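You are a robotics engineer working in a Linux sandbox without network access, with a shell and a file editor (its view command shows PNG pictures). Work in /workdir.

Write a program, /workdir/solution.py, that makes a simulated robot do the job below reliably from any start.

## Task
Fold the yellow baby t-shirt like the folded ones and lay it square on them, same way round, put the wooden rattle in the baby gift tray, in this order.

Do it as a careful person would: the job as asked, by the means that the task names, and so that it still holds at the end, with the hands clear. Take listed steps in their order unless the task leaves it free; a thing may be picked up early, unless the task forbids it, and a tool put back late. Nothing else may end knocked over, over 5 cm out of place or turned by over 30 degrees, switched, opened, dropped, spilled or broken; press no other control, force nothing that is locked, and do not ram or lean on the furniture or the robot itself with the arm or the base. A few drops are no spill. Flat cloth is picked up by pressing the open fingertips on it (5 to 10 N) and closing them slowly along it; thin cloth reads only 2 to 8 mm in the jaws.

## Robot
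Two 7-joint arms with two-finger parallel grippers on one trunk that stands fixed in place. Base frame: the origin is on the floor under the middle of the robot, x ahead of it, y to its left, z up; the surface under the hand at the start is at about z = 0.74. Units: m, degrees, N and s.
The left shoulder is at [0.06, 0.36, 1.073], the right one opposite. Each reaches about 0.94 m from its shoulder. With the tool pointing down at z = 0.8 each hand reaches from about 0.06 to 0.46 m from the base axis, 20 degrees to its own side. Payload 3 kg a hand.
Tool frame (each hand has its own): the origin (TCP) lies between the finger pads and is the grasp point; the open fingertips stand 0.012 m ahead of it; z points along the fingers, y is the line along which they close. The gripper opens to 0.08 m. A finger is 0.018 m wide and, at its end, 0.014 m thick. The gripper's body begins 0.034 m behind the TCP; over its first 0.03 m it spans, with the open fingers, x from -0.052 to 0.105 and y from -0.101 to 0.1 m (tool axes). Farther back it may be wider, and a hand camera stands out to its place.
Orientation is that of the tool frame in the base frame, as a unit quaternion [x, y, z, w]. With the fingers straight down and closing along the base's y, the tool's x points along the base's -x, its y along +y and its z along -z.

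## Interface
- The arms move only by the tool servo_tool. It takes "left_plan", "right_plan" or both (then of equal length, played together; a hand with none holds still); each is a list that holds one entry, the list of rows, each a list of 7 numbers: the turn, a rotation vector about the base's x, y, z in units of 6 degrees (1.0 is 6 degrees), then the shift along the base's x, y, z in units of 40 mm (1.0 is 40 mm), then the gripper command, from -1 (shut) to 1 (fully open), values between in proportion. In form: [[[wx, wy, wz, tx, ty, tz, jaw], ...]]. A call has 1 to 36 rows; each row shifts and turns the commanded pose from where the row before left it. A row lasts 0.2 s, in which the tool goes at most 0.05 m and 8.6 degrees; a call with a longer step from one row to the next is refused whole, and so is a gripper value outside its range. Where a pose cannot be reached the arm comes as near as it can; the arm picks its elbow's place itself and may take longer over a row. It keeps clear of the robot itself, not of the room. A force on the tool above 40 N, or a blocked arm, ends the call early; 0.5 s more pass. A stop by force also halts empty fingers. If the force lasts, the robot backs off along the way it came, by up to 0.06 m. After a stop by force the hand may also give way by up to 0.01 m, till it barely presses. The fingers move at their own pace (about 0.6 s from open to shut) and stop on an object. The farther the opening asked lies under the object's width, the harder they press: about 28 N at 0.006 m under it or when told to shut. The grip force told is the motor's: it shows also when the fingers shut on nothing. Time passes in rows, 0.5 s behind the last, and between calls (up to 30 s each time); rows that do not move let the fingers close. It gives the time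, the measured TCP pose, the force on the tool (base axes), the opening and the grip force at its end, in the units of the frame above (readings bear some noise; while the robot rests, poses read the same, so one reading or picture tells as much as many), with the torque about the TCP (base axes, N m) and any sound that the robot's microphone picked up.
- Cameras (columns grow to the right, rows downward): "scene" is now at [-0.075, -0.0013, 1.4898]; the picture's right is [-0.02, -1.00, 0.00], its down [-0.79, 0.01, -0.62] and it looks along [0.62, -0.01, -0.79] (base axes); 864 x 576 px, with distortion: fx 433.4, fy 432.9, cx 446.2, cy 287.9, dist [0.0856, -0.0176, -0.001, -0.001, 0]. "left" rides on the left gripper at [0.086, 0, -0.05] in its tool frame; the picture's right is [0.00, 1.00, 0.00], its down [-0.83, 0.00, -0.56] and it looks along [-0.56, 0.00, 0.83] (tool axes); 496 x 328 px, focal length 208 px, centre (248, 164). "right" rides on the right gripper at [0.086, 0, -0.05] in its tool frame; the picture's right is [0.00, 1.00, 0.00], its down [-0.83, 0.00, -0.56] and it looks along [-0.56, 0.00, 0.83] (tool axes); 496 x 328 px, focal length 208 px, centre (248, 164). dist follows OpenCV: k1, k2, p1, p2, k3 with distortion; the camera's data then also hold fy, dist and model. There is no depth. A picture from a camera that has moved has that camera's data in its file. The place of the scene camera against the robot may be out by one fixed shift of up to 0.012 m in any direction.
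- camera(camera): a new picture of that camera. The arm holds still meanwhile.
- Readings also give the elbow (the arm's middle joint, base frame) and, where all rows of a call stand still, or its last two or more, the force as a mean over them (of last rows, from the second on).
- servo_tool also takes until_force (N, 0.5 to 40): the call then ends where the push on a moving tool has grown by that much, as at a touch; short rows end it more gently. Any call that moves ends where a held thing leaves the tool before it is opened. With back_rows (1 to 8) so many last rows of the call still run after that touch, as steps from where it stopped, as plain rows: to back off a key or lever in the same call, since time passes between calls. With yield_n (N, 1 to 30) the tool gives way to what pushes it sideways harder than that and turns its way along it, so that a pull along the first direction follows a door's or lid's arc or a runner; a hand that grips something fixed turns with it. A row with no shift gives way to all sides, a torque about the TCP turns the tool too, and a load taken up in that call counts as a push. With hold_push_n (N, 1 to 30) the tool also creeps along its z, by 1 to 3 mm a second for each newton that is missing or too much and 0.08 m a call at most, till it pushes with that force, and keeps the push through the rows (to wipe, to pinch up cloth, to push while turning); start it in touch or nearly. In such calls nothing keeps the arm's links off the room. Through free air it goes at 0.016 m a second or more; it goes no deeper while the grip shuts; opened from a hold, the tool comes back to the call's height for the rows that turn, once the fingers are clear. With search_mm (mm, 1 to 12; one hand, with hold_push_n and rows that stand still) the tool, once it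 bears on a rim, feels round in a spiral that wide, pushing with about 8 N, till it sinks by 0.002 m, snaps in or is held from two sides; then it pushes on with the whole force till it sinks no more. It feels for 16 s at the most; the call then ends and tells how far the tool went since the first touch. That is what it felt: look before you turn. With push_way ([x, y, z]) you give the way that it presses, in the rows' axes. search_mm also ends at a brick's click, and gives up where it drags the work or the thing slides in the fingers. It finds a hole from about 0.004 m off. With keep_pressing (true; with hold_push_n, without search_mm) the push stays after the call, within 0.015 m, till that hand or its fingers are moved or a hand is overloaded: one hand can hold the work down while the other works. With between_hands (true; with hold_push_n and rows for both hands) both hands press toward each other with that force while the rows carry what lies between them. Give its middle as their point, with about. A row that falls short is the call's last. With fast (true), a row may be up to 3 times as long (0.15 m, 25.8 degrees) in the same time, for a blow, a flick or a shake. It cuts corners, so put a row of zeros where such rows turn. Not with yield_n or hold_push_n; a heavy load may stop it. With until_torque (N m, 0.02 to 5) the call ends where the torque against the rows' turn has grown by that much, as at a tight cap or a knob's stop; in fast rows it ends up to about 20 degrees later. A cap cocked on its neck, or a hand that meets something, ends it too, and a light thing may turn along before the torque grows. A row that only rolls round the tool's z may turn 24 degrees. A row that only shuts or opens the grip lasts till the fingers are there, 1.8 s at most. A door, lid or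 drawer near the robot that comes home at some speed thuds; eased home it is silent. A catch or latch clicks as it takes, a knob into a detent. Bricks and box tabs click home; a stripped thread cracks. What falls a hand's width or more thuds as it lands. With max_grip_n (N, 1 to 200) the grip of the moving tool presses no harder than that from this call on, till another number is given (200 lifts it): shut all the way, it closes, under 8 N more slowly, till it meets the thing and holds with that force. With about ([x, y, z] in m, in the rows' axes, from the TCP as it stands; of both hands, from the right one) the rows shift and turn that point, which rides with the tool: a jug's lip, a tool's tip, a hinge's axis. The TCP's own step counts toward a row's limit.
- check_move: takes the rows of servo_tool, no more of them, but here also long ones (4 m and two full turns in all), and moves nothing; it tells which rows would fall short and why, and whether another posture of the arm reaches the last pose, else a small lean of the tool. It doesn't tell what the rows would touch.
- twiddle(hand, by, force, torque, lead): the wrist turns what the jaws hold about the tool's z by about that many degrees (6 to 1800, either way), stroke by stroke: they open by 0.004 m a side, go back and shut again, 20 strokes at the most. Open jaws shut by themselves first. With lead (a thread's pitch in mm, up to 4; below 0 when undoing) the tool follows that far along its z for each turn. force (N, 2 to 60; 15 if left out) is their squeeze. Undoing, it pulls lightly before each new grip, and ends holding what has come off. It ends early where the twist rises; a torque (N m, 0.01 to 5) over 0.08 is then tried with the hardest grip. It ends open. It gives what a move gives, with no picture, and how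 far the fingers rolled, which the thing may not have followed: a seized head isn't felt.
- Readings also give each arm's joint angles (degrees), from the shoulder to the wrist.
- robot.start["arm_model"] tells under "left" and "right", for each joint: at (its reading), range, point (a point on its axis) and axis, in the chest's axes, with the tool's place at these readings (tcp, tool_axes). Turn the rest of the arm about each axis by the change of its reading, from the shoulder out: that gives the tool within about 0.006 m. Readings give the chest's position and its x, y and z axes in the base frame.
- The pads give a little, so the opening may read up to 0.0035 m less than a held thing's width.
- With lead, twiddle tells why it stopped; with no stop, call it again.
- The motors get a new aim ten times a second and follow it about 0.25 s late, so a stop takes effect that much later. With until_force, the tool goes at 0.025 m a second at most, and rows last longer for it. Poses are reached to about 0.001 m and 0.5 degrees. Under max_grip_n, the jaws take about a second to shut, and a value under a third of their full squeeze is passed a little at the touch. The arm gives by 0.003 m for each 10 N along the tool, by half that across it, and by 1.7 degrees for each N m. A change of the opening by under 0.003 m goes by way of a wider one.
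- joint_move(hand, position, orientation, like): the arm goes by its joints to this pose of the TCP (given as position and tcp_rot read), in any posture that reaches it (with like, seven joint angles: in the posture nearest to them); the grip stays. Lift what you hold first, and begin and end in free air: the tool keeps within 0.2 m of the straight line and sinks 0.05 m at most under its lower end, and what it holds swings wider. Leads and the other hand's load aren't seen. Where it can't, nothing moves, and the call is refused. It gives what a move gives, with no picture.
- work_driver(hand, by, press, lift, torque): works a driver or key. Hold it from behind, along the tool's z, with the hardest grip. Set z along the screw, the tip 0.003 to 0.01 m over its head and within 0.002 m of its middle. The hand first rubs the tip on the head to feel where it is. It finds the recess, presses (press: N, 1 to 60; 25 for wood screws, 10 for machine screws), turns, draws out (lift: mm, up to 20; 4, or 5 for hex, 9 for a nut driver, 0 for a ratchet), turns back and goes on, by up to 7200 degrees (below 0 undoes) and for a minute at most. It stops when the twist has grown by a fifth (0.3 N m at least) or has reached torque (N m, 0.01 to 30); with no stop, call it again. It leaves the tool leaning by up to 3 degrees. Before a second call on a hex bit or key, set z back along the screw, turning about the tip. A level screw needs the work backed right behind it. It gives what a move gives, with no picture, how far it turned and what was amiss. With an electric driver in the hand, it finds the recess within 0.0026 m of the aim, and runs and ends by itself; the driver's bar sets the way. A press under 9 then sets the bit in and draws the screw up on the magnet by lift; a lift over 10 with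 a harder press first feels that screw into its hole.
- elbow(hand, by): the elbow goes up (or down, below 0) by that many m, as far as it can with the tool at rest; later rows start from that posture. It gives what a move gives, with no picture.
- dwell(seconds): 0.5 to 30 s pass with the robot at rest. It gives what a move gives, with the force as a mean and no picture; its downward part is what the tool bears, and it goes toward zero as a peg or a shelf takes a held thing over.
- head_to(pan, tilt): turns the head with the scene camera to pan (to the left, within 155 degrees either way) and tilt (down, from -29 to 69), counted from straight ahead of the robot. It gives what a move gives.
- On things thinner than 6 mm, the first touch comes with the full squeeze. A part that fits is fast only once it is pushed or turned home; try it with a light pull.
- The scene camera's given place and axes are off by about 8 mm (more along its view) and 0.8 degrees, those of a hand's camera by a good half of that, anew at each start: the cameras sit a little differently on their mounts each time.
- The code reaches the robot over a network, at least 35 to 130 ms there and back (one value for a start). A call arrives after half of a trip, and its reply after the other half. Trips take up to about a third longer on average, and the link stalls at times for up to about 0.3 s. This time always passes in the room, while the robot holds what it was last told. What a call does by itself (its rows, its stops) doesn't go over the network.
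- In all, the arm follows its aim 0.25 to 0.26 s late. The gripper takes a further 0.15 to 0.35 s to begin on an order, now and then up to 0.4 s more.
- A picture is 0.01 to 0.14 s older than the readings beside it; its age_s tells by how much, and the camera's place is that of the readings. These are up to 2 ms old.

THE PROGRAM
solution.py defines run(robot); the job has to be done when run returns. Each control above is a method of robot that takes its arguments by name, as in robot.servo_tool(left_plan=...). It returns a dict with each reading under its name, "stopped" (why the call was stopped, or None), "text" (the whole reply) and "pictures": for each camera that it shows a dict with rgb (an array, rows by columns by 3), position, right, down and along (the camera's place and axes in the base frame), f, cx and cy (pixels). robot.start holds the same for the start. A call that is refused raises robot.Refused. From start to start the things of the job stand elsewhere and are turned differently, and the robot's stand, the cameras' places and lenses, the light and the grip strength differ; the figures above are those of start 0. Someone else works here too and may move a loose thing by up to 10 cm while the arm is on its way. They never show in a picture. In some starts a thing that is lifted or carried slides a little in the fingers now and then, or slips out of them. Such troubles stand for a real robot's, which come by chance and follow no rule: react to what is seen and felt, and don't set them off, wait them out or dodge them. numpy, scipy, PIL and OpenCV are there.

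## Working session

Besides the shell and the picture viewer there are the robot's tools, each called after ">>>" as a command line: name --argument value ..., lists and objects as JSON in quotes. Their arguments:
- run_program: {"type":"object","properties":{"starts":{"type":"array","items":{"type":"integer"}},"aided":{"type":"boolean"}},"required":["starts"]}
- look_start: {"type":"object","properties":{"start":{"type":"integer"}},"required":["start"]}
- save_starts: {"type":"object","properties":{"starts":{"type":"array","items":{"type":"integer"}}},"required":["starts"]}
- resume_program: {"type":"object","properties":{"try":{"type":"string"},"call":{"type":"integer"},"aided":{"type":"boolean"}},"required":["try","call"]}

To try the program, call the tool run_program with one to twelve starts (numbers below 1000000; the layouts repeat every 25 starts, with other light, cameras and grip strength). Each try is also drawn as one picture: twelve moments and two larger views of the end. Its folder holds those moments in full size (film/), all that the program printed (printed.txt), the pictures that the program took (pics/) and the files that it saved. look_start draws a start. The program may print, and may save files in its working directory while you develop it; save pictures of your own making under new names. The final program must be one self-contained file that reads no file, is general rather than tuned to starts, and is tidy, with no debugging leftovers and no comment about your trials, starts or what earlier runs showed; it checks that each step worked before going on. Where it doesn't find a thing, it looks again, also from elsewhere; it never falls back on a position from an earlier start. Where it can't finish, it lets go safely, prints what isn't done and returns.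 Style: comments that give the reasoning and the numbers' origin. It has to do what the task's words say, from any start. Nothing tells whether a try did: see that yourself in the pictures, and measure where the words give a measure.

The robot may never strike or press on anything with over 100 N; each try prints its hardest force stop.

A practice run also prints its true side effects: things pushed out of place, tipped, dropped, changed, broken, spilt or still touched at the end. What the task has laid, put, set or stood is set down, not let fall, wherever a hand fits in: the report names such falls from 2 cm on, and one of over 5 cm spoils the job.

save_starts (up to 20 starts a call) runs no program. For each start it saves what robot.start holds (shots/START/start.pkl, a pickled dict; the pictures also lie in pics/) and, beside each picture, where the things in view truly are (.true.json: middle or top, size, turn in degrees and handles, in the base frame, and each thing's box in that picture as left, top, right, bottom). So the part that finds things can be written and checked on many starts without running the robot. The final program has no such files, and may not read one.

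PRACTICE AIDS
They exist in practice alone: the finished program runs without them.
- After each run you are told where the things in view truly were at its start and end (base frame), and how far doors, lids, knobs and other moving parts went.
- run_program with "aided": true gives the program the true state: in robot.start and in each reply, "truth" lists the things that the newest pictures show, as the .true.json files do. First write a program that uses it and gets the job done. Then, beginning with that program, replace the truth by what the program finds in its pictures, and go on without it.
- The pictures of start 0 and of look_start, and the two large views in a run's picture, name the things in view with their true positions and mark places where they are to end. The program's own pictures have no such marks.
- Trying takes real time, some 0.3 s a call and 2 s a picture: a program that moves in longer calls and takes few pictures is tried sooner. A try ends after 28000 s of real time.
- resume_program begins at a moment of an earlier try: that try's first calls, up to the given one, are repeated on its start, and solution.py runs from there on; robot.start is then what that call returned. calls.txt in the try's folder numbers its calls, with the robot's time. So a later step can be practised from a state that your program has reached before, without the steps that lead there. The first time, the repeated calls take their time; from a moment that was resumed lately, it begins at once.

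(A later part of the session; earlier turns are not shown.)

```bash
cd /workdir && cat src/b_see.py
```

```text
# -------------------------------------------------------------------------------- seeing

class Picture:
    """A picture with its camera's pose; mount is a small turn and shift in the camera's axes."""

    def __init__(self, data, mount=np.zeros(6)):
        self.data = data
        axes = np.column_stack([data["right"], data["down"], data["along"]])
        self.axes = axes @ Rotation.from_rotvec(mount[:3]).as_matrix()
        self.position = np.asarray(data["position"]) + axes @ mount[3:]

    def pixels(self, points):
        seen = (points - self.position) @ self.axes
        depth = np.maximum(seen[..., 2], 1e-3)
        x, y = seen[..., 0] / depth, seen[..., 1] / depth
        if self.data.get("dist") is not None:
            k1, k2, p1, p2, k3 = self.data["dist"]
            r2 = np.minimum(x * x + y * y, 3.0)     # the polynomial only holds inside the picture
            gain = 1 + r2 * (k1 + r2 * (k2 + r2 * k3))
            x, y = (x * gain + 2 * p1 * x * y + p2 * (r2 + 2 * x * x),
                    y * gain + 2 * p2 * x * y + p1 * (r2 + 2 * y * y))
        return self.data["cx"] + self.data["f"] * x, self.data["cy"] + self.data.get("fy", self.data["f"]) * y

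    def hits(self, rays, z):
        """Where rays, given in the camera's axes, meet the level z."""
        rays = rays @ self.axes.T
        return (self.position + rays * ((z - self.position[2]) / rays[:, 2:]))[:, :2]


class Map:
    """A picture redrawn as a plan of the level that lies `height` over the table.

    Rows run along x and columns along y. Colours are logarithms of ratios to the table's own
    colour in the same picture, which takes out the light and the camera's cast.
    """

    def __init__(self, picture, height, middle, half, cell=0.001, wood=None):
        self.picture, self.height, self.cell = picture, height, cell
        half = np.broadcast_to(half, 2)
        self.corner = np.asarray(middle[:2]) - half
        self.points = self.world(np.moveaxis(np.indices((2 * half / cell).astype(int)), 0, -1))
        rgb, self.valid = self.sample(self.points, TABLE + height)
        if wood is None:        # most of what lies in reach before the robot is bare table
            colours, seen = self.sample(np.moveaxis(np.mgrid[0.38:0.95:0.01, -0.5:0.4:0.01], 0, -1), TABLE)
            if seen.sum() < 100:
                raise Trouble("the table is not in the picture")
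            # The shirt may fill half the view, but it is over 1.4 times as bright.
            wood = np.median(colours[seen & (colours[..., 1] < 1.3 * np.percentile(colours[seen, 1], 25))], axis=0)
        self.wood = wood
        red, green, blue = np.moveaxis(np.log((rgb + 4) / (wood + 4)), -1, 0)
        self.redness, self.yellowness, self.brightness = (
            np.where(self.valid, layer, 0).astype(np.float32) for layer in (red - green, green - blue, green))

    def sample(self, points, z):
        x, y = self.picture.pixels(np.dstack([points, np.full(points.shape[:2], z)]))
        image = np.asarray(self.picture.data["rgb"], np.float32)
        valid = (x >= 0) & (x <= image.shape[1] - 1) & (y >= 0) & (y <= image.shape[0] - 1)
        return cv2.remap(image, x.astype(np.float32), y.astype(np.float32), cv2.INTER_LINEAR), valid

    def world(self, cells):
        return self.corner + np.asarray(cells) * self.cell

    def read(self, layer, points):
        cells = np.moveaxis((np.asarray(points) - self.corner) / self.cell, -1, 0)
        return ndimage.map_coordinates(np.asarray(layer, np.float32), cells, order=1)

    def blur(self, layer, size):
        return cv2.GaussianBlur(layer, (0, 0), size / self.cell)

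    def morph(self, mask, operation, size):
        kernel = cv2.getStructuringElement(cv2.MORPH_ELLIPSE, (2 * round(size / self.cell / 2) + 1,) * 2)
        return cv2.morphologyEx(mask.astype(np.uint8), operation, kernel) > 0

    def fill(self, polygon):
        cells = np.round((polygon - self.corner) / self.cell)[:, ::-1].astype(np.int32)
        return cv2.fillPoly(np.zeros(self.valid.shape, np.uint8), [cells], 1) > 0

    def area(self, mask):
        return mask.sum() * self.cell ** 2

    def largest(self, mask, weight=None):
        labels, count = ndimage.label(mask)
        if not count:
            return mask
        sizes = ndimage.sum(mask if weight is None else weight, labels, range(1, count + 1))
        return ndimage.binary_fill_holes(labels == 1 + np.argmax(sizes))

    def patches(self, mask, least, most):
        labels, count = ndimage.label(ndimage.binary_fill_holes(mask))
        return [labels == label for label in range(1, count + 1) if least < self.area(labels == label) < most]

    def outline(self, mask):
        contours, _ = cv2.findContours(mask.astype(np.uint8), cv2.RETR_EXTERNAL, cv2.CHAIN_APPROX_NONE)
        points = self.world(max(contours, key=len)[:, 0, ::-1])
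        return along(ndimage.gaussian_filter1d(points, 1.5, axis=0, mode="wrap"), spacing=0.001)

    def hidden(self):
        """What a hand's camera does not show: its open fingers fill the picture's lower corners."""
        x, y = self.picture.pixels(np.dstack([self.points, np.full(self.valid.shape, TABLE + self.height)]))
        return ~self.valid | (y > 220) & (np.abs(x - self.picture.data["cx"]) > 68)

    def yellow(self):
        """The shirt is 0.32 yellower than the table, no redder and much brighter; pale wood
        is at most 0.2 yellower, and redder."""
        yellowness, redness = self.blur(self.yellowness, 0.001), self.blur(self.redness, 0.002)
        mask = (yellowness - 1.5 * np.maximum(redness, 0) > 0.18) & (redness > -0.17) & (self.brightness > -0.6)
        mask = self.morph(self.morph(mask, cv2.MORPH_OPEN, 0.004), cv2.MORPH_CLOSE, 0.006)
        return self.largest(mask, (yellowness > 0.25) & (self.brightness > 0))

    def green(self):
        """The top folded shirt is 0.28 less red than the table and, unlike leaves, brighter."""
        return (self.blur(self.redness, 0.0015) < -0.16) & (self.brightness > -0.15) & (np.abs(self.yellowness) < 0.2)


class Cloth:
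    """The yellow shirt as a map shows it."""

    def __init__(self, plan, mask=None):
        self.plan, self.mask = plan, plan.yellow() if mask is None else mask
        self.area = plan.area(self.mask)
        if self.area < 0.008:       # even in a heap it covers three times as much
            raise Trouble("the yellow shirt is not in view")
        self.points = plan.points[self.mask]
        self.outline = plan.outline(self.mask)
        self.middle = (self.outline.min(0) + self.outline.max(0)) / 2

    def mask_in(self, plan):
        return self.plan.read(self.mask, plan.points) > 0.5

    def covers(self, polygon):
        inside = self.plan.fill(polygon)
        return self.mask[inside].sum() / max(inside.sum(), 1)

    def fit(self, shape, frame):
        """The frame, near the given one, in which the shape fits the cloth best."""
        model = along(shape)
        middle = frame.local(self.points.mean(0))
        guesses = [frame] + [frame.shifted(*middle, turn).shifted(*-model.mean(0)) for turn in (-15, 0, 15)]
        finest = 0.004 if shape[:, 1].max() > SHIRT_HALF_WIDTH else 0.02    # seams are exact, folds are not
        return max((fit_outline(model, self.outline, guess, finest) for guess in guesses), key=lambda fit: fit[1])[0]

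    def matches(self, shape, frame):
        """Whether the cloth fills the shape, with no more than a corner's tip (6 square cm) lying
        over a finger's width outside it."""
        # Two cuffs turned over cost the open shirt 0.07 of its area, and a side fold that lies a finger's
        # width too deep costs 0.12. A packet fills over 0.9 of its shape, a crumpled ball less.
        least = 0.91 if shape is OPEN_SHAPE else 0.88 if shape is PACKET else 0.78
        polygon = frame.world(shape)
        beyond = self.mask & ~self.plan.morph(self.plan.fill(polygon), cv2.MORPH_DILATE, 2 * 0.018)
        return self.covers(polygon) > least and self.plan.area(beyond) < 0.0006

    def still_lies(self, picture, place):
        """Whether a close picture shows the cloth round a place where it was. Thick folds seen aslant
        shift by up to 0.015; the white print and what the dark fingers hide tell nothing."""
        plan = Map(picture, self.plan.height, place, 0.07, 0.002, self.plan.wood)
        was = self.mask_in(plan)
        plain = was & (self.plan.read(self.plan.blur(self.plan.yellowness, 0.002), plan.points) > 0.1)
        sure = plan.morph(plain, cv2.MORPH_ERODE, 0.016) | plan.morph(~was, cv2.MORPH_ERODE, 0.03)
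        sure &= plan.valid & (plan.brightness > -0.6)
        return plan.area(sure & (was != plan.yellow())) < 0.0008

    def edge(self, frame, width=0.016):
        """How far the cloth runs on along the frame's u, in a lane as wide as a finger."""
        steps = np.arange(0, 0.4, 0.001)
        lanes = np.stack(np.meshgrid(steps, np.linspace(-width / 2, width / 2, 9)), -1)
        return float(np.median(steps[np.argmax(self.plan.read(self.mask, frame.world(lanes)) < 0.5, axis=1)]))

    def flower(self):
        """The middle of the white print on the front (0.06 across), or None."""
        inner = self.plan.morph(self.mask, cv2.MORPH_ERODE, 0.008)
        white = self.plan.largest(inner & (self.plan.blur(self.plan.yellowness, 0.002) < 0)
                                  & (self.plan.brightness > np.median(self.plan.brightness[self.mask])))
        return self.plan.points[white].mean(0) if self.plan.area(white) > 0.0008 else None


def fit_mount(pictures):
    """Finds how a hand camera sits on its mount, from pictures taken at one spot with the hand
    turned: only the true mount puts each detail at the same place in all of them."""
    first = Picture(pictures[0])
    level = TABLE + 0.015       # details lie between the table and the top of the things on it
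    plans = [Map(Picture(data), level - TABLE, first.position + [0.08, 0, 0], (0.2, 0.3), 0.002) for data in pictures]
    greys = [np.clip(128 + 200 * (plan.blur(plan.brightness, 0.002) - plan.blur(plan.brightness, 0.02)), 0, 255)
             .astype(np.uint8) for plan in plans]
    pairs = []
    for other in range(1, len(plans)):
        both = plans[0].morph(plans[0].valid & plans[other].valid, cv2.MORPH_ERODE, 0.06)
        start = cv2.goodFeaturesToTrack(greys[0], 200, 0.02, 6, mask=both.astype(np.uint8), blockSize=7)
        if start is None:
            continue
        end, found, _ = cv2.calcOpticalFlowPyrLK(greys[0], greys[other], start, None, winSize=(17, 17), maxLevel=2)
        back, _, _ = cv2.calcOpticalFlowPyrLK(greys[other], greys[0], end, None, winSize=(17, 17), maxLevel=2)
        good = ((found > 0) & (np.linalg.norm(back - start, axis=2) < 0.3)
                & (np.linalg.norm(end - start, axis=2) < 10))[:, 0]
        pairs.append([(pictures[k], (np.column_stack([plans[k].world(cells[good, 0, ::-1]), np.full(good.sum(), level)])
                                     - plans[k].picture.position) @ plans[k].picture.axes)
                      for k, cells in ((0, start), (other, end))])
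    spread = np.array([0.008] * 3 + [0.004] * 3)    # the mounts' stated error, in rad and m

    def misfit(scaled):
        gaps = [Picture(a, scaled * spread).hits(rays_a, level) - Picture(b, scaled * spread).hits(rays_b, level)
                for (a, rays_a), (b, rays_b) in pairs]
        return np.concatenate([gap.ravel() / 0.001 for gap in gaps] + [scaled])

    rough = least_squares(misfit, np.zeros(6), loss="soft_l1").x
    return least_squares(misfit, rough, loss="cauchy").x * spread


def find_stack(plan):
    """The frame of the top folded shirt."""
    green, model, size, fits = plan.green(), along(STACKED), STACK_LENGTH * STACK_WIDTH, []
    for mask in plan.patches(plan.morph(green, cv2.MORPH_OPEN, 0.012), 0.6 * size, 1.25 * size):
        middle, outline = plan.points[mask].mean(0), plan.outline(mask)
        # Its print sits off the middle, away from the collar.
        white = plan.largest(plan.morph(mask, cv2.MORPH_ERODE, 0.02) & ~green, plan.brightness)
        angles = [heading(middle - plan.points[white].mean(0))] if plan.area(white) > 0.0005 else range(0, 360, 30)
        fits += [fit_outline(model, outline, Frame(middle, angle)) for angle in angles]
    frame, share = max(fits, key=lambda fit: fit[1], default=(None, 0))
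    if share < 0.6:
        raise Trouble("the folded shirts are not in view")
    return frame


def find_tray(plan, near, play):
    """The tray's frame, within play (along u and v) of a frame near it. Its rim shows as a thin bright line."""
    ridge = np.clip(plan.blur(plan.brightness, 0.0015) - plan.blur(plan.brightness, 0.006), -0.15, 0.15)
    u, v = TRAY_LENGTH / 2 - 0.003, TRAY_WIDTH / 2 - 0.003      # the middle of the rim
    rim = along(box(-u, u, -v, v), spacing=0.008)
    shifts = np.mgrid[-play[0]:play[0] + 0.001:0.002, -play[1]:play[1] + 0.001:0.002].reshape(2, -1).T
    fits = []
    for turn in range(-8, 9):
        frame = near.shifted(0, 0, turn)
        scores = plan.read(ridge, frame.world(rim + shifts[:, None])).mean(1)
        fits.append((scores.max(), frame.shifted(*shifts[scores.argmax()])))
    score, frame = max(fits, key=lambda fit: fit[0])
    if score < 0.07:        # half of what the whole rim gives
        raise Trouble("the tray is not in view")
    return frame


def find_rattle(plan):
    """The rattle's frame: the ball's middle, with u along the handle. The band round the ball
    is 0.26 redder and 0.29 less yellow than the table; roses are bluer, red paint is darker."""
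    redness, yellowness = plan.blur(plan.redness, 0.0015), plan.blur(plan.yellowness, 0.0015)
    pink = ((redness > 0.08) & (redness < 0.45) & (redness - yellowness > 0.25) & (redness + yellowness > -0.2)
            & (yellowness < -0.05) & (plan.brightness > -0.35))
    # The rattle's wood is brighter and redder than the table's. Its ball and its handle each have to
    # stand out from a border 0.008 wide.
    wood = np.clip(plan.brightness + 2 * plan.redness + np.maximum(plan.yellowness, 0), -0.3, 0.9)
    grid = np.mgrid[-0.032:0.098:0.002, -0.031:0.032:0.002].reshape(2, -1).T
    depth = np.minimum(np.linalg.norm(grid, axis=1) - BALL_RADIUS - 0.002, np.hypot(
        grid[:, 0] - np.clip(grid[:, 0], 0, HANDLE_END - HANDLE_RADIUS), grid[:, 1]) - HANDLE_RADIUS)
    grid, depth = grid[depth < 0.008], depth[depth < 0.008]
    parts = [np.where(depth < 0, 1 / np.sum(part & (depth < 0)), -1 / np.sum(part & (depth >= 0))) * part
             for part in (grid[:, 0] < 0.028, grid[:, 0] >= 0.028)]

    def contrasts(frame):
        # The handle slopes down to the table, so the map shows its end nearer to the camera.
        points, eye = frame.world(grid), plan.picture.position
        sunk = (BALL_RADIUS - HANDLE_RADIUS) * np.maximum(grid[:, :1], 0) / HANDLE_END
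        return np.array(parts) @ plan.read(wood, points + (eye[:2] - points) * sunk / (eye[2] - TABLE))

    fits = []
    for band in plan.patches(plan.morph(pink, cv2.MORPH_CLOSE, 0.008), 0.00008, 0.0015):    # about 0.04 by 0.012
        frame = max((Frame(plan.points[band].mean(0), angle) for angle in range(0, 360, 5)),
                    key=lambda f: contrasts(f).sum())
        for step in (0.004, 0.004, 0.002, 0.002, 0.002, 0.001, 0.001, 0.001):
            frame = max((frame.shifted(u * step, v * step, turn * step * 1000) for u in (-1, 0, 1)
                         for v in (-1, 0, 1) for turn in (-1, 0, 1)), key=lambda f: contrasts(f).sum())
        fits.append((contrasts(frame).min(), frame))
    score, frame = max(fits, key=lambda fit: fit[0], default=(0, None))
    if score < 0.15:
        raise Trouble("the rattle is not in view")
    return frame


Corner = namedtuple("Corner", "origin angle inward")


def can_pinch(hand, place):
    """In reach with a lean of up to 20 degrees, and not right under the robot's chest."""
    return place[0] > 0.28 and overreach(hand, np.append(place, TABLE), pointing()) < 0.075


def sharp_corners(cloth):
    """The outline's corners as (index, frame with u along the bisector into the cloth, bend)."""
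    outline = cloth.outline
    ahead, behind = (unit(np.roll(outline, shift, 0) - outline) for shift in (-14, 14))
    inward = unit(ahead + behind)
    bend = 180 - np.degrees(np.arccos(np.clip(np.sum(ahead * behind, 1), -1, 1)))
    bend *= cloth.plan.read(cloth.mask, outline + 0.006 * inward) > 0.5
    return [(k, Frame(outline[k], heading(inward[k])), bend[k])
            for k in np.flatnonzero((bend == ndimage.maximum_filter1d(bend, 31, mode="wrap")) & (bend > 20))]


def far_corners(cloth):
    """Pairs of sharp corners of a heap, those far apart first. Each corner has the spot to pinch,
    the yaw that closes the fingers along its straighter edge, and the heading into the cloth."""
    outline = cloth.outline
    corners = []
    for k, tip, bend in sharp_corners(cloth):
        edges = []
        for way in (1, -1):
            run = outline[(k + way * np.arange(5, 50)) % len(outline)]
            _, spread, axes = np.linalg.svd(run - run.mean(0), full_matrices=False)
            yaw = wrap(heading(axes[0]) + 90, 0, 180)
            edges.append((spread[1] / spread[0] + abs(yaw) / 900, yaw))     # of equals, the lesser turn
        corners.append((Corner(tip.world([0.018, 0]), min(edges)[1], tip.angle), min(bend, 75)))
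    # Two upright hands need 0.16 between them, and the arms must not cross.
    pairs = [(np.linalg.norm(a.origin - b.origin) + 0.0008 * (bend_a + bend_b), a, b)
             for a, bend_a in corners for b, bend_b in corners
             if a.origin[1] > b.origin[1] + 0.05 and np.linalg.norm(a.origin - b.origin) > 0.16
             and can_pinch("left", a.origin) and can_pinch("right", b.origin)]
    return [{"left": a, "right": b} for _, a, b in sorted(pairs, key=lambda pair: -pair[0])]


def find_hem(cloth):
    """The shirt's frame as its hem gives it, or None: a straight edge of the body's width
    between two square corners. A sleeve and a shoulder can mimic up to 0.85 of that."""
    u, v = SHIRT_LENGTH, SHIRT_HALF_WIDTH
    model = along([(u - 0.08, v), (u, v), (u, -v), (u - 0.08, -v)], closed=False, spacing=0.004)
    fits = []
    for angle in range(0, 360, 20):
        frame = Frame(cloth.points.mean(0), angle)
        frame, share = fit_outline(model, cloth.outline, frame.shifted(cloth.edge(frame, 0.1) - u))
        beside = max(cloth.covers(frame.world(box(u - 0.06, u, v + 0.015, v + 0.04) * (1, side))) for side in (1, -1))
        if cloth.covers(frame.world(box(u - 0.08, u, -v, v))) > 0.85 and beside < 0.3:
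            fits.append((share, frame))
    share, frame = max(fits, key=lambda fit: fit[0], default=(0, None))
    return frame if share > 0.86 else None


def find_sleeve(cloth, frame, side):
    """A sleeve's frame (the middle of its cuff, u pointing out of it), and whether it lies open.
    Over 0.95 of an open sleeve's outline fits, and at most 0.85 of one that is folded over."""
    model = along(np.array(OPEN_HALF[len(COLLAR):-1] + [(0.22, SHIRT_HALF_WIDTH)]) * (1, side), closed=False)
    own, share = fit_outline(model, cloth.outline, frame)
    cuff = np.subtract(SLEEVE_HEEL, SLEEVE_TIP)
    (u, v), is_open = SLEEVE_TIP + cuff / 2, share > 0.91
    return (own if is_open else frame).shifted(u, side * v, side * (90 + heading(cuff))), is_open


def choose_bench(plan, cloth, tray):
    """Where to lay the shirt out, collar towards the robot: on bare table, with room for the
    hands beside the sleeves, and with the hem in reach of both arms. A second frame, beside it
    if need be, has room for the shirt spread the other way round."""
    yellowness, redness, brightness = (plan.blur(layer, 0.006)      # this evens out the wood's grain
                                       for layer in (plan.yellowness, plan.redness, plan.brightness))
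    # The floor is 0.24 less yellow than the table; the table's near edge runs across the view.
    floor = np.median(yellowness[:, np.abs(plan.points[0, :, 1]) < 0.25], axis=1) < -0.1
    near_edge = plan.points[floor & (plan.points[:, 0, 0] < cloth.middle[0]), 0, 0].max(initial=plan.corner[0]) + 0.015
    things = (np.abs(yellowness) > 0.16) | (np.abs(redness) > 0.14)
    things |= np.abs(brightness - plan.blur(brightness, 0.03)) > 0.3
    things &= ~plan.morph(cloth.mask_in(plan), cv2.MORPH_DILATE, 0.05) & (plan.points[..., 0] > near_edge + 0.1)
    things |= plan.fill(tray.world(box(-TRAY_LENGTH / 2, TRAY_LENGTH / 2, -TRAY_WIDTH / 2, TRAY_WIDTH / 2)))
    distance = np.float32(ndimage.distance_transform_edt(~things) - ndimage.distance_transform_edt(things)) * plan.cell
    outline = along(OPEN_SHAPE, spacing=0.01)
    footprint = np.vstack([outline, outline * (1, 0.6), outline * (1, 0.2)])

    def room(frame, points):
        return plan.read(distance, frame.world(points)).min()

    def cost(frame):
        stretch = max(overreach(hand, frame.at(SHIRT_LENGTH, side * (FOLD_AT - 0.006), 0.015),
                                pointing(frame.angle - 90 * side, 15)) for hand, side in SIDE.items())
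        # Nearer than 0.29 to a shoulder's axis, the elbow cannot bend far enough.
        cramp = 0.29 - min(np.linalg.norm(frame.origin - SHOULDER[hand][:2]) for hand in HANDS)
        lacks = (2 * (0.03 - room(frame, footprint)),
                 -room(frame, [(0.17, 0.265), (0.17, -0.265)]),     # the grippers' outer ends at the cuffs
                 2 * (near_edge + 0.025 - frame.origin[0]), stretch + 0.01, 2 * cramp)
        likes = (frame.angle / 1200, (frame.origin[0] - 0.36) / 8, frame.origin[1] / 40)    # straight before the robot
        return np.sum(np.maximum(lacks, 0) ** 2) + np.sum(np.square(likes))

    best = min((Frame((x, y), 0) for x in np.arange(0.26, 0.46, 0.04) for y in np.arange(-0.4, 0.41, 0.02)), key=cost)
    for step in (0.02, 0.01, 0.01, 0.01, 0.005, 0.005):
        best = min((best.shifted(u * step, v * step, turn * step * 300) for u in (-1, 0, 1)
                    for v in (-1, 0, 1) for turn in (-1, 0, 1)), key=cost)
    if room(best, footprint) < 0:
        raise Trouble("there is no room on the table to fold the shirt")
    fingers = along(box(0.27, 0.33, -0.235, 0.235), spacing=0.01)     # where they set the stretched sleeves down
    shift = max(np.arange(-0.08, 0.081, 0.005),
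                key=lambda v: min(room(best.shifted(0, v), fingers), 0.015) - abs(v) / 10)
    return best, best.shifted(0, shift)
```

```bash
cd /workdir && cat src/c_move.py && cat m7.py && cat t32.py && cat ed.py && cat lint.py
```

```text
# -------------------------------------------------------------------------------- moving

# What is left out stays as it is. step is the way a row (0.2 s) goes at most, rows their least number.
Goal = namedtuple("Goal", "position rotation opening step rows", defaults=(None, None, None, 0.04, 1))


class Arms:
    """Moves the hands along legs, each a dict of Goals by hand, and keeps the latest readings."""

    def __init__(self, robot):
        self.robot, self.reading = robot, robot.start
        self.opening = dict.fromkeys(HANDS, OPEN)

    def call(self, control, **arguments):
        try:
            reply = getattr(self.robot, control)(**arguments)
        except self.robot.Refused as refusal:
            raise Trouble(f"{control} was refused: {refusal}") from None
        if "left_position" in reply:
            self.reading = reply
        return reply

    def position(self, hand):
        return np.array(self.reading[hand + "_position"])

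    def rotation(self, hand):
        return Rotation.from_quat(self.reading[hand + "_tcp_rot"])

    def width(self, hand):
        return self.reading[hand + "_grip_width"]

    def push(self, hand):
        return self.reading[hand + "_wrist_force"][2]

    def holds(self, hand):
        """Empty jaws read 0, and a single layer of cloth over 0.001."""
        return self.opening[hand] == SHUT and self.width(hand) > 0.0008

    def move(self, *legs, **options):
        """Goes through the legs; tells whether an asked-for touch has ended the move."""
        hands = [hand for hand in HANDS if any(hand in leg for leg in legs)]
        now = {hand: Goal(self.position(hand), self.rotation(hand), self.opening[hand]) for hand in hands}
        rows = {hand: [] for hand in hands}
        for leg in legs:
            changes, count = {}, 1
            for hand in hands:
                last, asked = now[hand], leg.get(hand, Goal())
                goal = Goal(*(old if new is None else new for old, new in zip(last, asked)))
                if asked.position is not None and asked.rotation is not None:
                    goal = goal._replace(rotation=lean_to_reach(hand, goal.position, goal.rotation))
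                turn = (goal.rotation * last.rotation.inv()).as_rotvec(degrees=True)
                shift = goal.position - last.position
                count = max(count, goal.rows, np.linalg.norm(shift) / goal.step, np.linalg.norm(turn) / 7.5)
                now[hand], changes[hand] = goal, np.append(turn / 6, shift / 0.04)      # in the rows' units
            count = int(np.ceil(count))
            for hand in hands:
                rows[hand] += [(changes[hand] / count).tolist() + [2 * now[hand].opening / OPEN - 1]] * count
        for first in range(0, len(rows[hands[0]]), MAX_ROWS):
            held = [hand for hand in hands if self.holds(hand)]
            plans = {hand: rows[hand][first:first + MAX_ROWS] for hand in hands}
            reply = self.call("servo_tool", **{hand + "_plan": [plans[hand]] for hand in hands}, **options)
            for hand in hands:
                self.opening[hand] = (plans[hand][-1][6] + 1) * OPEN / 2
            if any(self.opening[hand] == SHUT and not self.holds(hand) for hand in held):
                raise Trouble("a hand has lost its hold")
            if reply["stopped"] and "as was asked" in reply["stopped"]:
                return True
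            if reply["stopped"]:
                raise Trouble(reply["stopped"])
        if "hold_push_n" not in options:
            for hand in hands:
                if np.linalg.norm(self.position(hand) - now[hand].position) > 0.02:
                    raise Trouble(f"the {hand} hand has not got to its goal")
        return False

    def lift(self, hands, height):
        """Straight up, for those that are lower."""
        leg = {hand: Goal(self.level(hand, height)) for hand in hands if self.position(hand)[2] < TABLE + height - 0.02}
        if leg:
            self.move(leg)

    def level(self, hand, height):
        """The point straight over or under the TCP."""
        return np.append(self.position(hand)[:2], TABLE + height)

    def swing_elbow(self, hand, outward=0):
        """Gives the upper arm's roll that angle and leaves the tool where it is. For free air."""
        model, now = self.robot.start["arm_model"][hand], self.reading[hand + "_joint angles"]

        def tool(angles):
            points, turns = model["tcp"] + 0.2 * np.eye(4, 3), np.subtract(angles, model["at"])
            for point, axis, turn in reversed(list(zip(model["point"], model["axis"], turns))):
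                points = Rotation.from_rotvec(np.multiply(axis, turn), degrees=True).apply(points - point) + point
            return points.ravel()

        aim, upright = tool(now), [0, 0, 0, 125, 0, 55, np.clip(now[6], -150, 60)]
        posture = least_squares(lambda angles: np.append(tool(angles) - aim, 0.001 * (angles[2] - outward)),
                                upright, bounds=np.transpose(model["range"])).x
        with suppress(Trouble):     # if it is refused, the present posture has to do
            self.call("joint_move", hand=hand, position=self.position(hand).tolist(),
                      orientation=self.rotation(hand).as_quat().tolist(), like=posture.tolist())

    def straighten(self, hand):
        """The elbow drifts round from move to move, which costs reach; this brings it back on top."""
        angles = self.reading[hand + "_joint angles"]
        if abs(angles[2]) > 45 or abs(angles[4]) > 70:
            self.swing_elbow(hand)

    def park(self, *hands):
        """Takes empty hands up and out to the side, out of the cameras' and each other's way."""
        away = [hand for hand in hands or HANDS if np.linalg.norm(self.position(hand) - PARKED[hand]) > 0.02]
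        if away:
            self.lift(away, 0.16)
            # They turn only once they are some way apart.
            self.move({hand: Goal((self.position(hand) * 2 + PARKED[hand]) / 3) for hand in away},
                      {hand: Goal(PARKED[hand], pointing(), OPEN) for hand in away})
        for hand in away:
            self.straighten(hand)

    def snap(self):
        """Cloth that has been squeezed may cling to a pad; shutting and opening the jaws once more frees it."""
        self.move(*(dict.fromkeys(HANDS, Goal(opening=opening, rows=3)) for opening in (SHUT, OPEN)), max_grip_n=200)

    def let_go(self):
        """Sets down what is still held, opens the hands and takes them away, each as far as it goes."""
        held = [hand for hand in HANDS if self.holds(hand)]
        if held:
            with suppress(Trouble):
                self.move({hand: Goal(self.level(hand, 0.02), step=0.005) for hand in held}, until_force=3)
        with suppress(Trouble):
            self.move({hand: Goal(opening=np.clip(self.width(hand) + 0.014, 0.03, OPEN), rows=3) for hand in HANDS})
            self.lift(HANDS, 0.16)
            self.snap()
        for hand in HANDS:
            try:
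                self.park(hand)
            except Trouble:     # where rows get stuck, another posture may get away
                with suppress(Trouble):
                    self.call("joint_move", hand=hand, position=PARKED[hand].tolist(),
                              orientation=pointing().as_quat().tolist())


# end states of clean runs: last left picture, with the stack's outline as seen before it was covered
import sys,glob,json,cv2,numpy as np
from sol import *
from multiprocessing import Pool
def load(f):
    d=json.load(open(f[:-3]+'json')); d['rgb']=cv2.imread(f)[...,::-1].copy(); return d
def one(d):
    fs=sorted(glob.glob(d+'/pics/*_left.png'))[1:]
    mount=fit_mount([load(f) for f in fs[:4]]); st=None; last=None
    for f in fs[4:]:
        P=Picture(load(f),mount)
        if P.position[2]<1.08: continue
        try: st=find_stack(Map(P,0.04,P.position[:2],0.3))
        except Trouble:
            if last is None or st is not lst: last,lst=P,st
    c=Cloth(Map(last,STACK_HEIGHT+0.013,st.origin,0.3)); g=c.fit(STACKED,st)
    out=(ndimage.distance_transform_edt(~c.plan.fill(st.world(STACKED)))*c.mask).max()
    loc=st.local(c.points); fl=c.flower()
    txt='%s out %.0f d%s a%.0f size %s cover %.2f flower %s'%(d[5:],out,np.round(st.local(g.origin)*1000).astype(int),wrap(g.angle-st.angle),np.round(np.ptp(loc,axis=0)*1e3).astype(int),c.covers(st.world(STACKED)),None if fl is None else np.round(st.local(fl)*1e3).astype(int))
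    s=1100;U,V=np.meshgrid(np.arange(.13,-.25,-1/s),np.arange(.135,-.135,-1/s),indexing='ij'); W=st.world(np.dstack([U,V]))
    x,y=P.pixels(np.dstack([W,U*0+TABLE+0.055])); im=cv2.remap(P.data['rgb'],x.astype('f'),y.astype('f'),cv2.INTER_CUBIC)[:,:,::-1]
    im=np.clip(im*(215/np.percentile(im[...,2],95)),0,255).astype(np.uint8)
    cv2.polylines(im,[np.int32(((.13,.135)-STACKED)*s)[:,::-1].copy()],1,(255,80,0)); cv2.putText(im,d.split('start')[1],(2,16),0,0.55,(255,255,255),2)
    return txt,im
if __name__=='__main__':
    ds=[d for r in sys.argv[1:] for d in sorted(glob.glob('runs/%s_*'%r),key=lambda d:int(d.split('start')[1]))]
    with Pool(4) as p: R=p.map(one,ds)
    for t,_ in R: print(t)
    ims=[i for _,i in R]; n=6 if len(ims)>10 else 5; ims+=[ims[0]*0]*(-len(ims)%n)
    cv2.imwrite('v/c.jpg',np.vstack([np.hstack(ims[k:k+n]) for k in range(0,len(ims),n)]))
# where the neck gets off the middle
from rep import *
from multiprocessing import Pool
def one(d):
    try: D=loadrun(d); f=Frame(*D['job']['bench']); st=Frame(*D['job']['stack'])
    except Exception: return None
    o={}
    for p in D['pics']:
      try:
        t=[t for t in p['truth'] or [] if 'neck' in t]
        if not t: continue
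        n=np.array(t[0]['neck'])
        def edges(c,f,u): g=f.shifted(u); return [c.edge(g.shifted(0,0,a))*1000 for a in (90,-90)]
        if p['cam']=='right' and p['tag'].endswith('see_shirt'):
            c=Cloth(Map(p['P'],0.015 if 'fold_up' in p['tag'] else 0.008,f.world([.17,0]),0.3))
            if 'fold_up' in p['tag']:
                f=c.fit(PACKET,f); v=f.local(n)[1]*1000; e=edges(c,f,0.14); o['P']=[v,v-(e[0]-e[1])/2]
            elif 'fold_side' in p['tag']:
                side=-1 if c.covers(f.world(box(.05,.14,.1,.14)))>.5 else 1
                f=c.fit(ONE_SIDE_IN if side<0 else STRIP,f); v=f.local(n)[1]*1000; e=edges(c,f,0.04); m=edges(c,f,0.17)
                if side<0: o['R']=[v,e[1],m[1]]
                else: o['L']=[v,e[0]-v,e[1]+v,sum(m)]
            else: f=c.fit(OPEN_SHAPE,Frame(*D['job']['bench'])); o={'O':[f.local(n)[1]*1000]}
        if p['cam']=='left' and p['tag']=='carry' and 'S' not in o:
            c=Cloth(Map(p['P'],STACK_HEIGHT+0.013,st.origin,0.3)); g=c.fit(STACKED,st)
            o['S']=[st.local(n)[1]*1000,g.local(n)[1]*1000,g.local(c.flower())[1]*1000]
      except Exception: pass
    return (d[5:],sum((o[k] for k in 'ORLPS'),[])) if len(o)==5 else None
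with Pool(4) as P: R=[r for r in P.map(one,[d for r in sys.argv[1:] for d in dirs(r)]) if r]
print('              open|R neck edge mid|L neck left right width|P neck vs fold|S neck fit flower')
for d,r in R: print('%-13s'%d,' '.join('%4.0f'%x for x in r))
A=np.array([r for _,r in R]); print('%-13s'%'mean',' '.join('%4.0f'%x for x in A.mean(0))); print('%-13s'%'sd',' '.join('%4.0f'%x for x in A.std(0)))
def rep(f,*pairs):
    f='src/'+{'a':'a_head','b':'b_see','c':'c_move','d':'d_job','z':'z_dev'}[f]+'.py'; s=open(f).read()
    for a,b in zip(pairs[::2],pairs[1::2]):
        if isinstance(a,tuple):
            assert s.count(a[0])==1,(a[0],s.count(a[0])); i=s.index(a[0]); j=s.index(a[1],i+1) if a[1] else len(s); s=s[:i]+b+s[j:]
        else:
            assert s.count(a)==1,(a,s.count(a)); s=s.replace(a,b)
    open(f,'w').write(s)
import ast,builtins,sys,symtable
src=open(sys.argv[1]).read(); top=symtable.symtable(src,'s','exec'); G={s.get_name() for s in top.get_symbols() if s.is_assigned() or s.is_imported() or s.is_namespace()}; used=set()
def walk(t):
    for s in t.get_symbols():
        if s.is_referenced(): used.add(s.get_name())
        if s.is_global() and s.is_referenced() and s.get_name() not in G and not hasattr(builtins,s.get_name()): print('undefined',s.get_name(),'in',t.get_name())
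    for c in t.get_children(): walk(c)
walk(top); print('unused',G-used-{'run'}); T=ast.parse(src)
attrs={n.attr for n in ast.walk(T) if isinstance(n,ast.Attribute)}
print('unused methods',[f.name for c in T.body if isinstance(c,ast.ClassDef) for f in c.body if isinstance(f,ast.FunctionDef) and f.name not in attrs and f.name[0]!='_'])
print('lines',src.count('\n'),'longest',max(map(len,src.split('\n'))))
```

```bash
cd /workdir && ls runs | cut -c1-3 | uniq -c | tail -14 && python3 t32.py 054 052 048 2>&1 | tail -40; cat t31.py; python3 t31.py 054 052 048 | tail -40
```

```text
     12 041
     12 042
     12 043
     12 044
      1 045
      1 046
     12 047
     12 048
     12 049
     12 050
      1 051
      6 052
     10 053
     10 054
              open|R neck edge mid|L neck left right width|P neck vs fold|S neck fit flower
054_start16    -15  -13   49   62  -33  109   35  147  -35  -36  -44  -45  -22
054_start23     -7   -8   74   71   -7   86   67  142   -8   -8  -31  -16  -11
054_start26     -9  -10   74   73   -5   77   66  147   -8   -8  -19   -3   -2
054_start41    -11   -8   77   72   -7   87   69  146  -12  -13  -13  -13   -4
054_start43     -4   -8   78   72   -5   80   70  152   -7   -7  -15   -5   -3
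054_start44     -6   -4   81   74   -7   91   76  151   -5   -3   -5   -5   -0
054_start46     -6   -6   77   72   -6   91   72  150  -10  -12  -15  -14   -3
054_start47     -7   -5   77   73   -0   75   73  143   -1   -1    4    2    1
054_start48     -8   -7   74   71   -6   84   67  139   -6   -6    4   -6   -2
054_start303    -2   -9   79   71   -7   85   68  144   -6   -5   -9   -8   -2
052_start30    -11  -10   77   73  -14  100   65  152   -8   -8    8   -9   -1
052_start305    -7   -7   72   80   -6   83   65  152  -11  -10   -4   -6   -0
052_start405    -8  -13   74   72  -12   89   61  143   -5   -5    9  -10   -1
052_start430    -7   -9   75   73   -7   84   67  146  -15  -16   -9   -9   -0
052_start455    -9  -13   74   72  -11   89   62  143  -11  -10  -10  -16   -5
052_start480    -1   -7   78   73    1   75   75  136   -2   -2   -9   -3    4
048_start25     -5   -4   83   72   -1   78   81  147   -5   -5   -5   -5    2
048_start27     -7  -10   74   71   -5   78   66  135   -5   -5  -20   -3   -3
048_start301   -15   -3   73   72   -8   88   70  151   -4   -4    0   -8    1
048_start303    -8   -8   81   71   -4   81   77  150  -10   -9  -15   -2    1
048_start304    -7   -5   79   75    0   73   75  143   -3   -2    4   -3   -0
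048_start305   -13  -10   88   77   -3   85   79  152   -7   -8   20    7    9
048_start306    -3   -6   79   74   -4   81   71  139   -4   -3    5   -0   -1
048_start308    -2    2   76   73    3   77   78  142   -0   -0    0   -0   -2
048_start309    -7   -7   76   73   -2   77   70  148   -5   -6   10   -2    1
048_start310    -7  -12   72   72  -11   86   61  140  -10   -8  -20  -12   -7
048_start312    -7   -9   74   72   -9   88   63  143  -11  -11  -15  -12   -5
048_start314    -4   -4   82   75   -4   86   79  148   -4   -5  -17   -4    2
mean            -7   -8   76   73   -6   84   69  145   -8   -8   -7   -7   -2
sd               3    3    6    3    7    8    9    5    6    6   13    9    5
import re,glob,sys,numpy as np
rows=[]
for r in sys.argv[1:]:
  for f in glob.glob('runs/%s_*/log.txt'%r):
    L=open(f).read().split('\n'); i=[k for k,l in enumerate(L) if l.startswith('>') and ' carry ' in l]
    if not i: continue
    i=i[0]; rest=L[i:]
    p=[l for l in rest if 'pinched' in l]; t=[l for l in rest if l.startswith('  true')]; b=[l for l in L[:i] if l.startswith('  true')]
    if not p or not t or not b or any('TROUBLE' in l for l in rest[:rest.index(t[0])]): continue
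    w=[float(x)*1000 for x in re.findall(r"\('\w', [\d.]+, ([\d.]+)",p[0])]
    P=lambda l:np.array(re.findall(r'\((-?\d+),(-?\d+),(-?\d+)\)',l),float)
    a,b=P(t[0]),P(b[-1])
    sh=a[4,1]-a[:2,1].mean(); sh0=-(b[4,1]-b[:2,1].mean())
    rows.append((min(w),'%-13s bite %.1f %.1f  neck (%3d,%3d) hem u %3d %3d v %3d %3d shear %3d (before %3d) hemwidth %d (%d)'%(f[5:-8],*w,*a[4,:2],*a[:2,0],*a[:2,1],sh,sh0,abs(a[0,1]-a[1,1]),abs(b[0,1]-b[1,1]))))
for _,l in sorted(rows): print(l)
052_start305  bite 5.0 6.4  neck ( 78, -4) hem u  68  47 v  49 -42 shear  -7 (before  12) hemwidth 91 (52)
054_start23   bite 5.0 7.7  neck ( 91,-31) hem u  79  72 v  78 -33 shear -53 (before   3) hemwidth 111 (64)
054_start303  bite 5.0 6.2  neck ( 91, -9) hem u  64  60 v  51 -54 shear  -7 (before  16) hemwidth 105 (79)
054_start26   bite 5.1 6.9  neck ( 82,-19) hem u  84  64 v  27 -63 shear  -1 (before  21) hemwidth 90 (58)
048_start309  bite 7.8 5.3  neck ( 77, 10) hem u  51  51 v  60 -63 shear  11 (before   1) hemwidth 123 (105)
048_start304  bite 7.2 5.6  neck ( 73,  4) hem u  70  49 v  37 -21 shear  -4 (before   3) hemwidth 58 (66)
048_start305  bite 8.6 5.7  neck ( 73, 20) hem u  58  68 v  60 -78 shear  29 (before   4) hemwidth 138 (89)
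048_start301  bite 7.7 6.0  neck ( 93,  0) hem u  62  40 v  65 -25 shear -20 (before   9) hemwidth 90 (74)
048_start27   bite 6.2 7.2  neck ( 82,-20) hem u  66  51 v  36 -51 shear -12 (before   7) hemwidth 87 (81)
048_start303  bite 7.5 6.2  neck ( 83,-15) hem u  78  65 v  52 -88 shear   3 (before   3) hemwidth 140 (112)
048_start312  bite 6.3 9.0  neck ( 84,-15) hem u  67  63 v  25 -36 shear  -9 (before  11) hemwidth 61 (55)
048_start314  bite 6.3 6.7  neck ( 82,-17) hem u  83  70 v  31 -75 shear   5 (before  11) hemwidth 106 (91)
052_start455  bite 6.3 7.8  neck ( 80,-10) hem u  73  63 v  36 -38 shear  -9 (before  -3) hemwidth 74 (69)
054_start43   bite 7.1 6.3  neck ( 94,-15) hem u  57  63 v  81 -37 shear -37 (before   3) hemwidth 118 (94)
048_start310  bite 6.4 8.7  neck ( 76,-20) hem u  54  61 v  48 -49 shear -19 (before  19) hemwidth 97 (55)
052_start480  bite 6.5 6.4  neck ( 85, -9) hem u  83  68 v  37 -53 shear  -1 (before  -1) hemwidth 90 (67)
054_start44   bite 8.2 6.4  neck ( 78, -5) hem u  79  67 v  50 -65 shear   2 (before  10) hemwidth 115 (75)
052_start430  bite 6.5 6.6  neck ( 80, -9) hem u  52  53 v  50 -36 shear -16 (before  28) hemwidth 86 (75)
052_start405  bite 7.5 6.7  neck ( 86,  9) hem u  59  46 v  44 -49 shear  11 (before   6) hemwidth 93 (75)
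054_start46   bite 7.0 6.8  neck ( 92,-15) hem u  47  52 v  47 -54 shear -11 (before   9) hemwidth 101 (90)
054_start41   bite 7.2 6.9  neck ( 82,-13) hem u  72  77 v  53 -42 shear -18 (before   4) hemwidth 95 (74)
054_start48   bite 8.0 6.9  neck ( 86,  4) hem u  61  61 v  37 -34 shear   2 (before  22) hemwidth 71 (51)
048_start25   bite 7.0 7.0  neck ( 80, -5) hem u  65  65 v  38 -35 shear  -6 (before  10) hemwidth 73 (88)
054_start47   bite 7.1 7.8  neck ( 77,  4) hem u  69  66 v  27 -33 shear   7 (before   0) hemwidth 60 (55)
052_start30   bite 9.1 7.3  neck ( 77,  8) hem u  52  76 v  47 -29 shear  -1 (before  16) hemwidth 76 (67)
048_start308  bite 7.8 7.4  neck ( 75,  0) hem u  61  58 v  36 -22 shear  -7 (before  20) hemwidth 58 (49)
054_start16   bite 7.4 8.0  neck ( 85,-44) hem u  61  78 v  49 -47 shear -45 (before  39) hemwidth 96 (73)
048_start306  bite 8.5 7.8  neck ( 71,  5) hem u  68  63 v  48 -19 shear  -9 (before  13) hemwidth 67 (32)
```

```bash
cd /workdir && python3 m7.py 054 && cat runs/054_start16/printed.txt | head -20; ls runs/054_start16; cat shots/0/*.true.json 2>/dev/null | head -60 || ls shots/0/pics
```

```text
054_start16 out 20 d[ 1 -1] a2 size [180 172] cover 0.98 flower [-29 -23]
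054_start23 out 22 d[11 -6] a-6 size [181 188] cover 0.93 flower [-18 -14]
054_start26 out 13 d[ 2 -9] a-4 size [185 162] cover 0.93 flower [-34  -8]
054_start41 out 10 d[ 1 -1] a0 size [178 169] cover 0.99 flower [-33  -5]
054_start43 out 22 d[ 4 -7] a-3 size [190 194] cover 0.98 flower [-23  -9]
054_start44 out 17 d[-1  2] a-1 size [174 185] cover 0.98 flower [-34   2]
054_start46 out 17 d[ 2 -5] a2 size [189 180] cover 1.00 flower [-25  -9]
054_start47 out 5 d[0 2] a0 size [174 155] cover 0.95 flower [-31   3]
054_start48 out 10 d[1 4] a4 size [184 166] cover 0.96 flower [-27   0]
054_start303 out 14 d[ 7 -2] a0 size [184 172] cover 0.96 flower [-22  -4]
calls.txt
film
film.png
log.txt
pics
pics.pkl
printed.txt
solution.py
```

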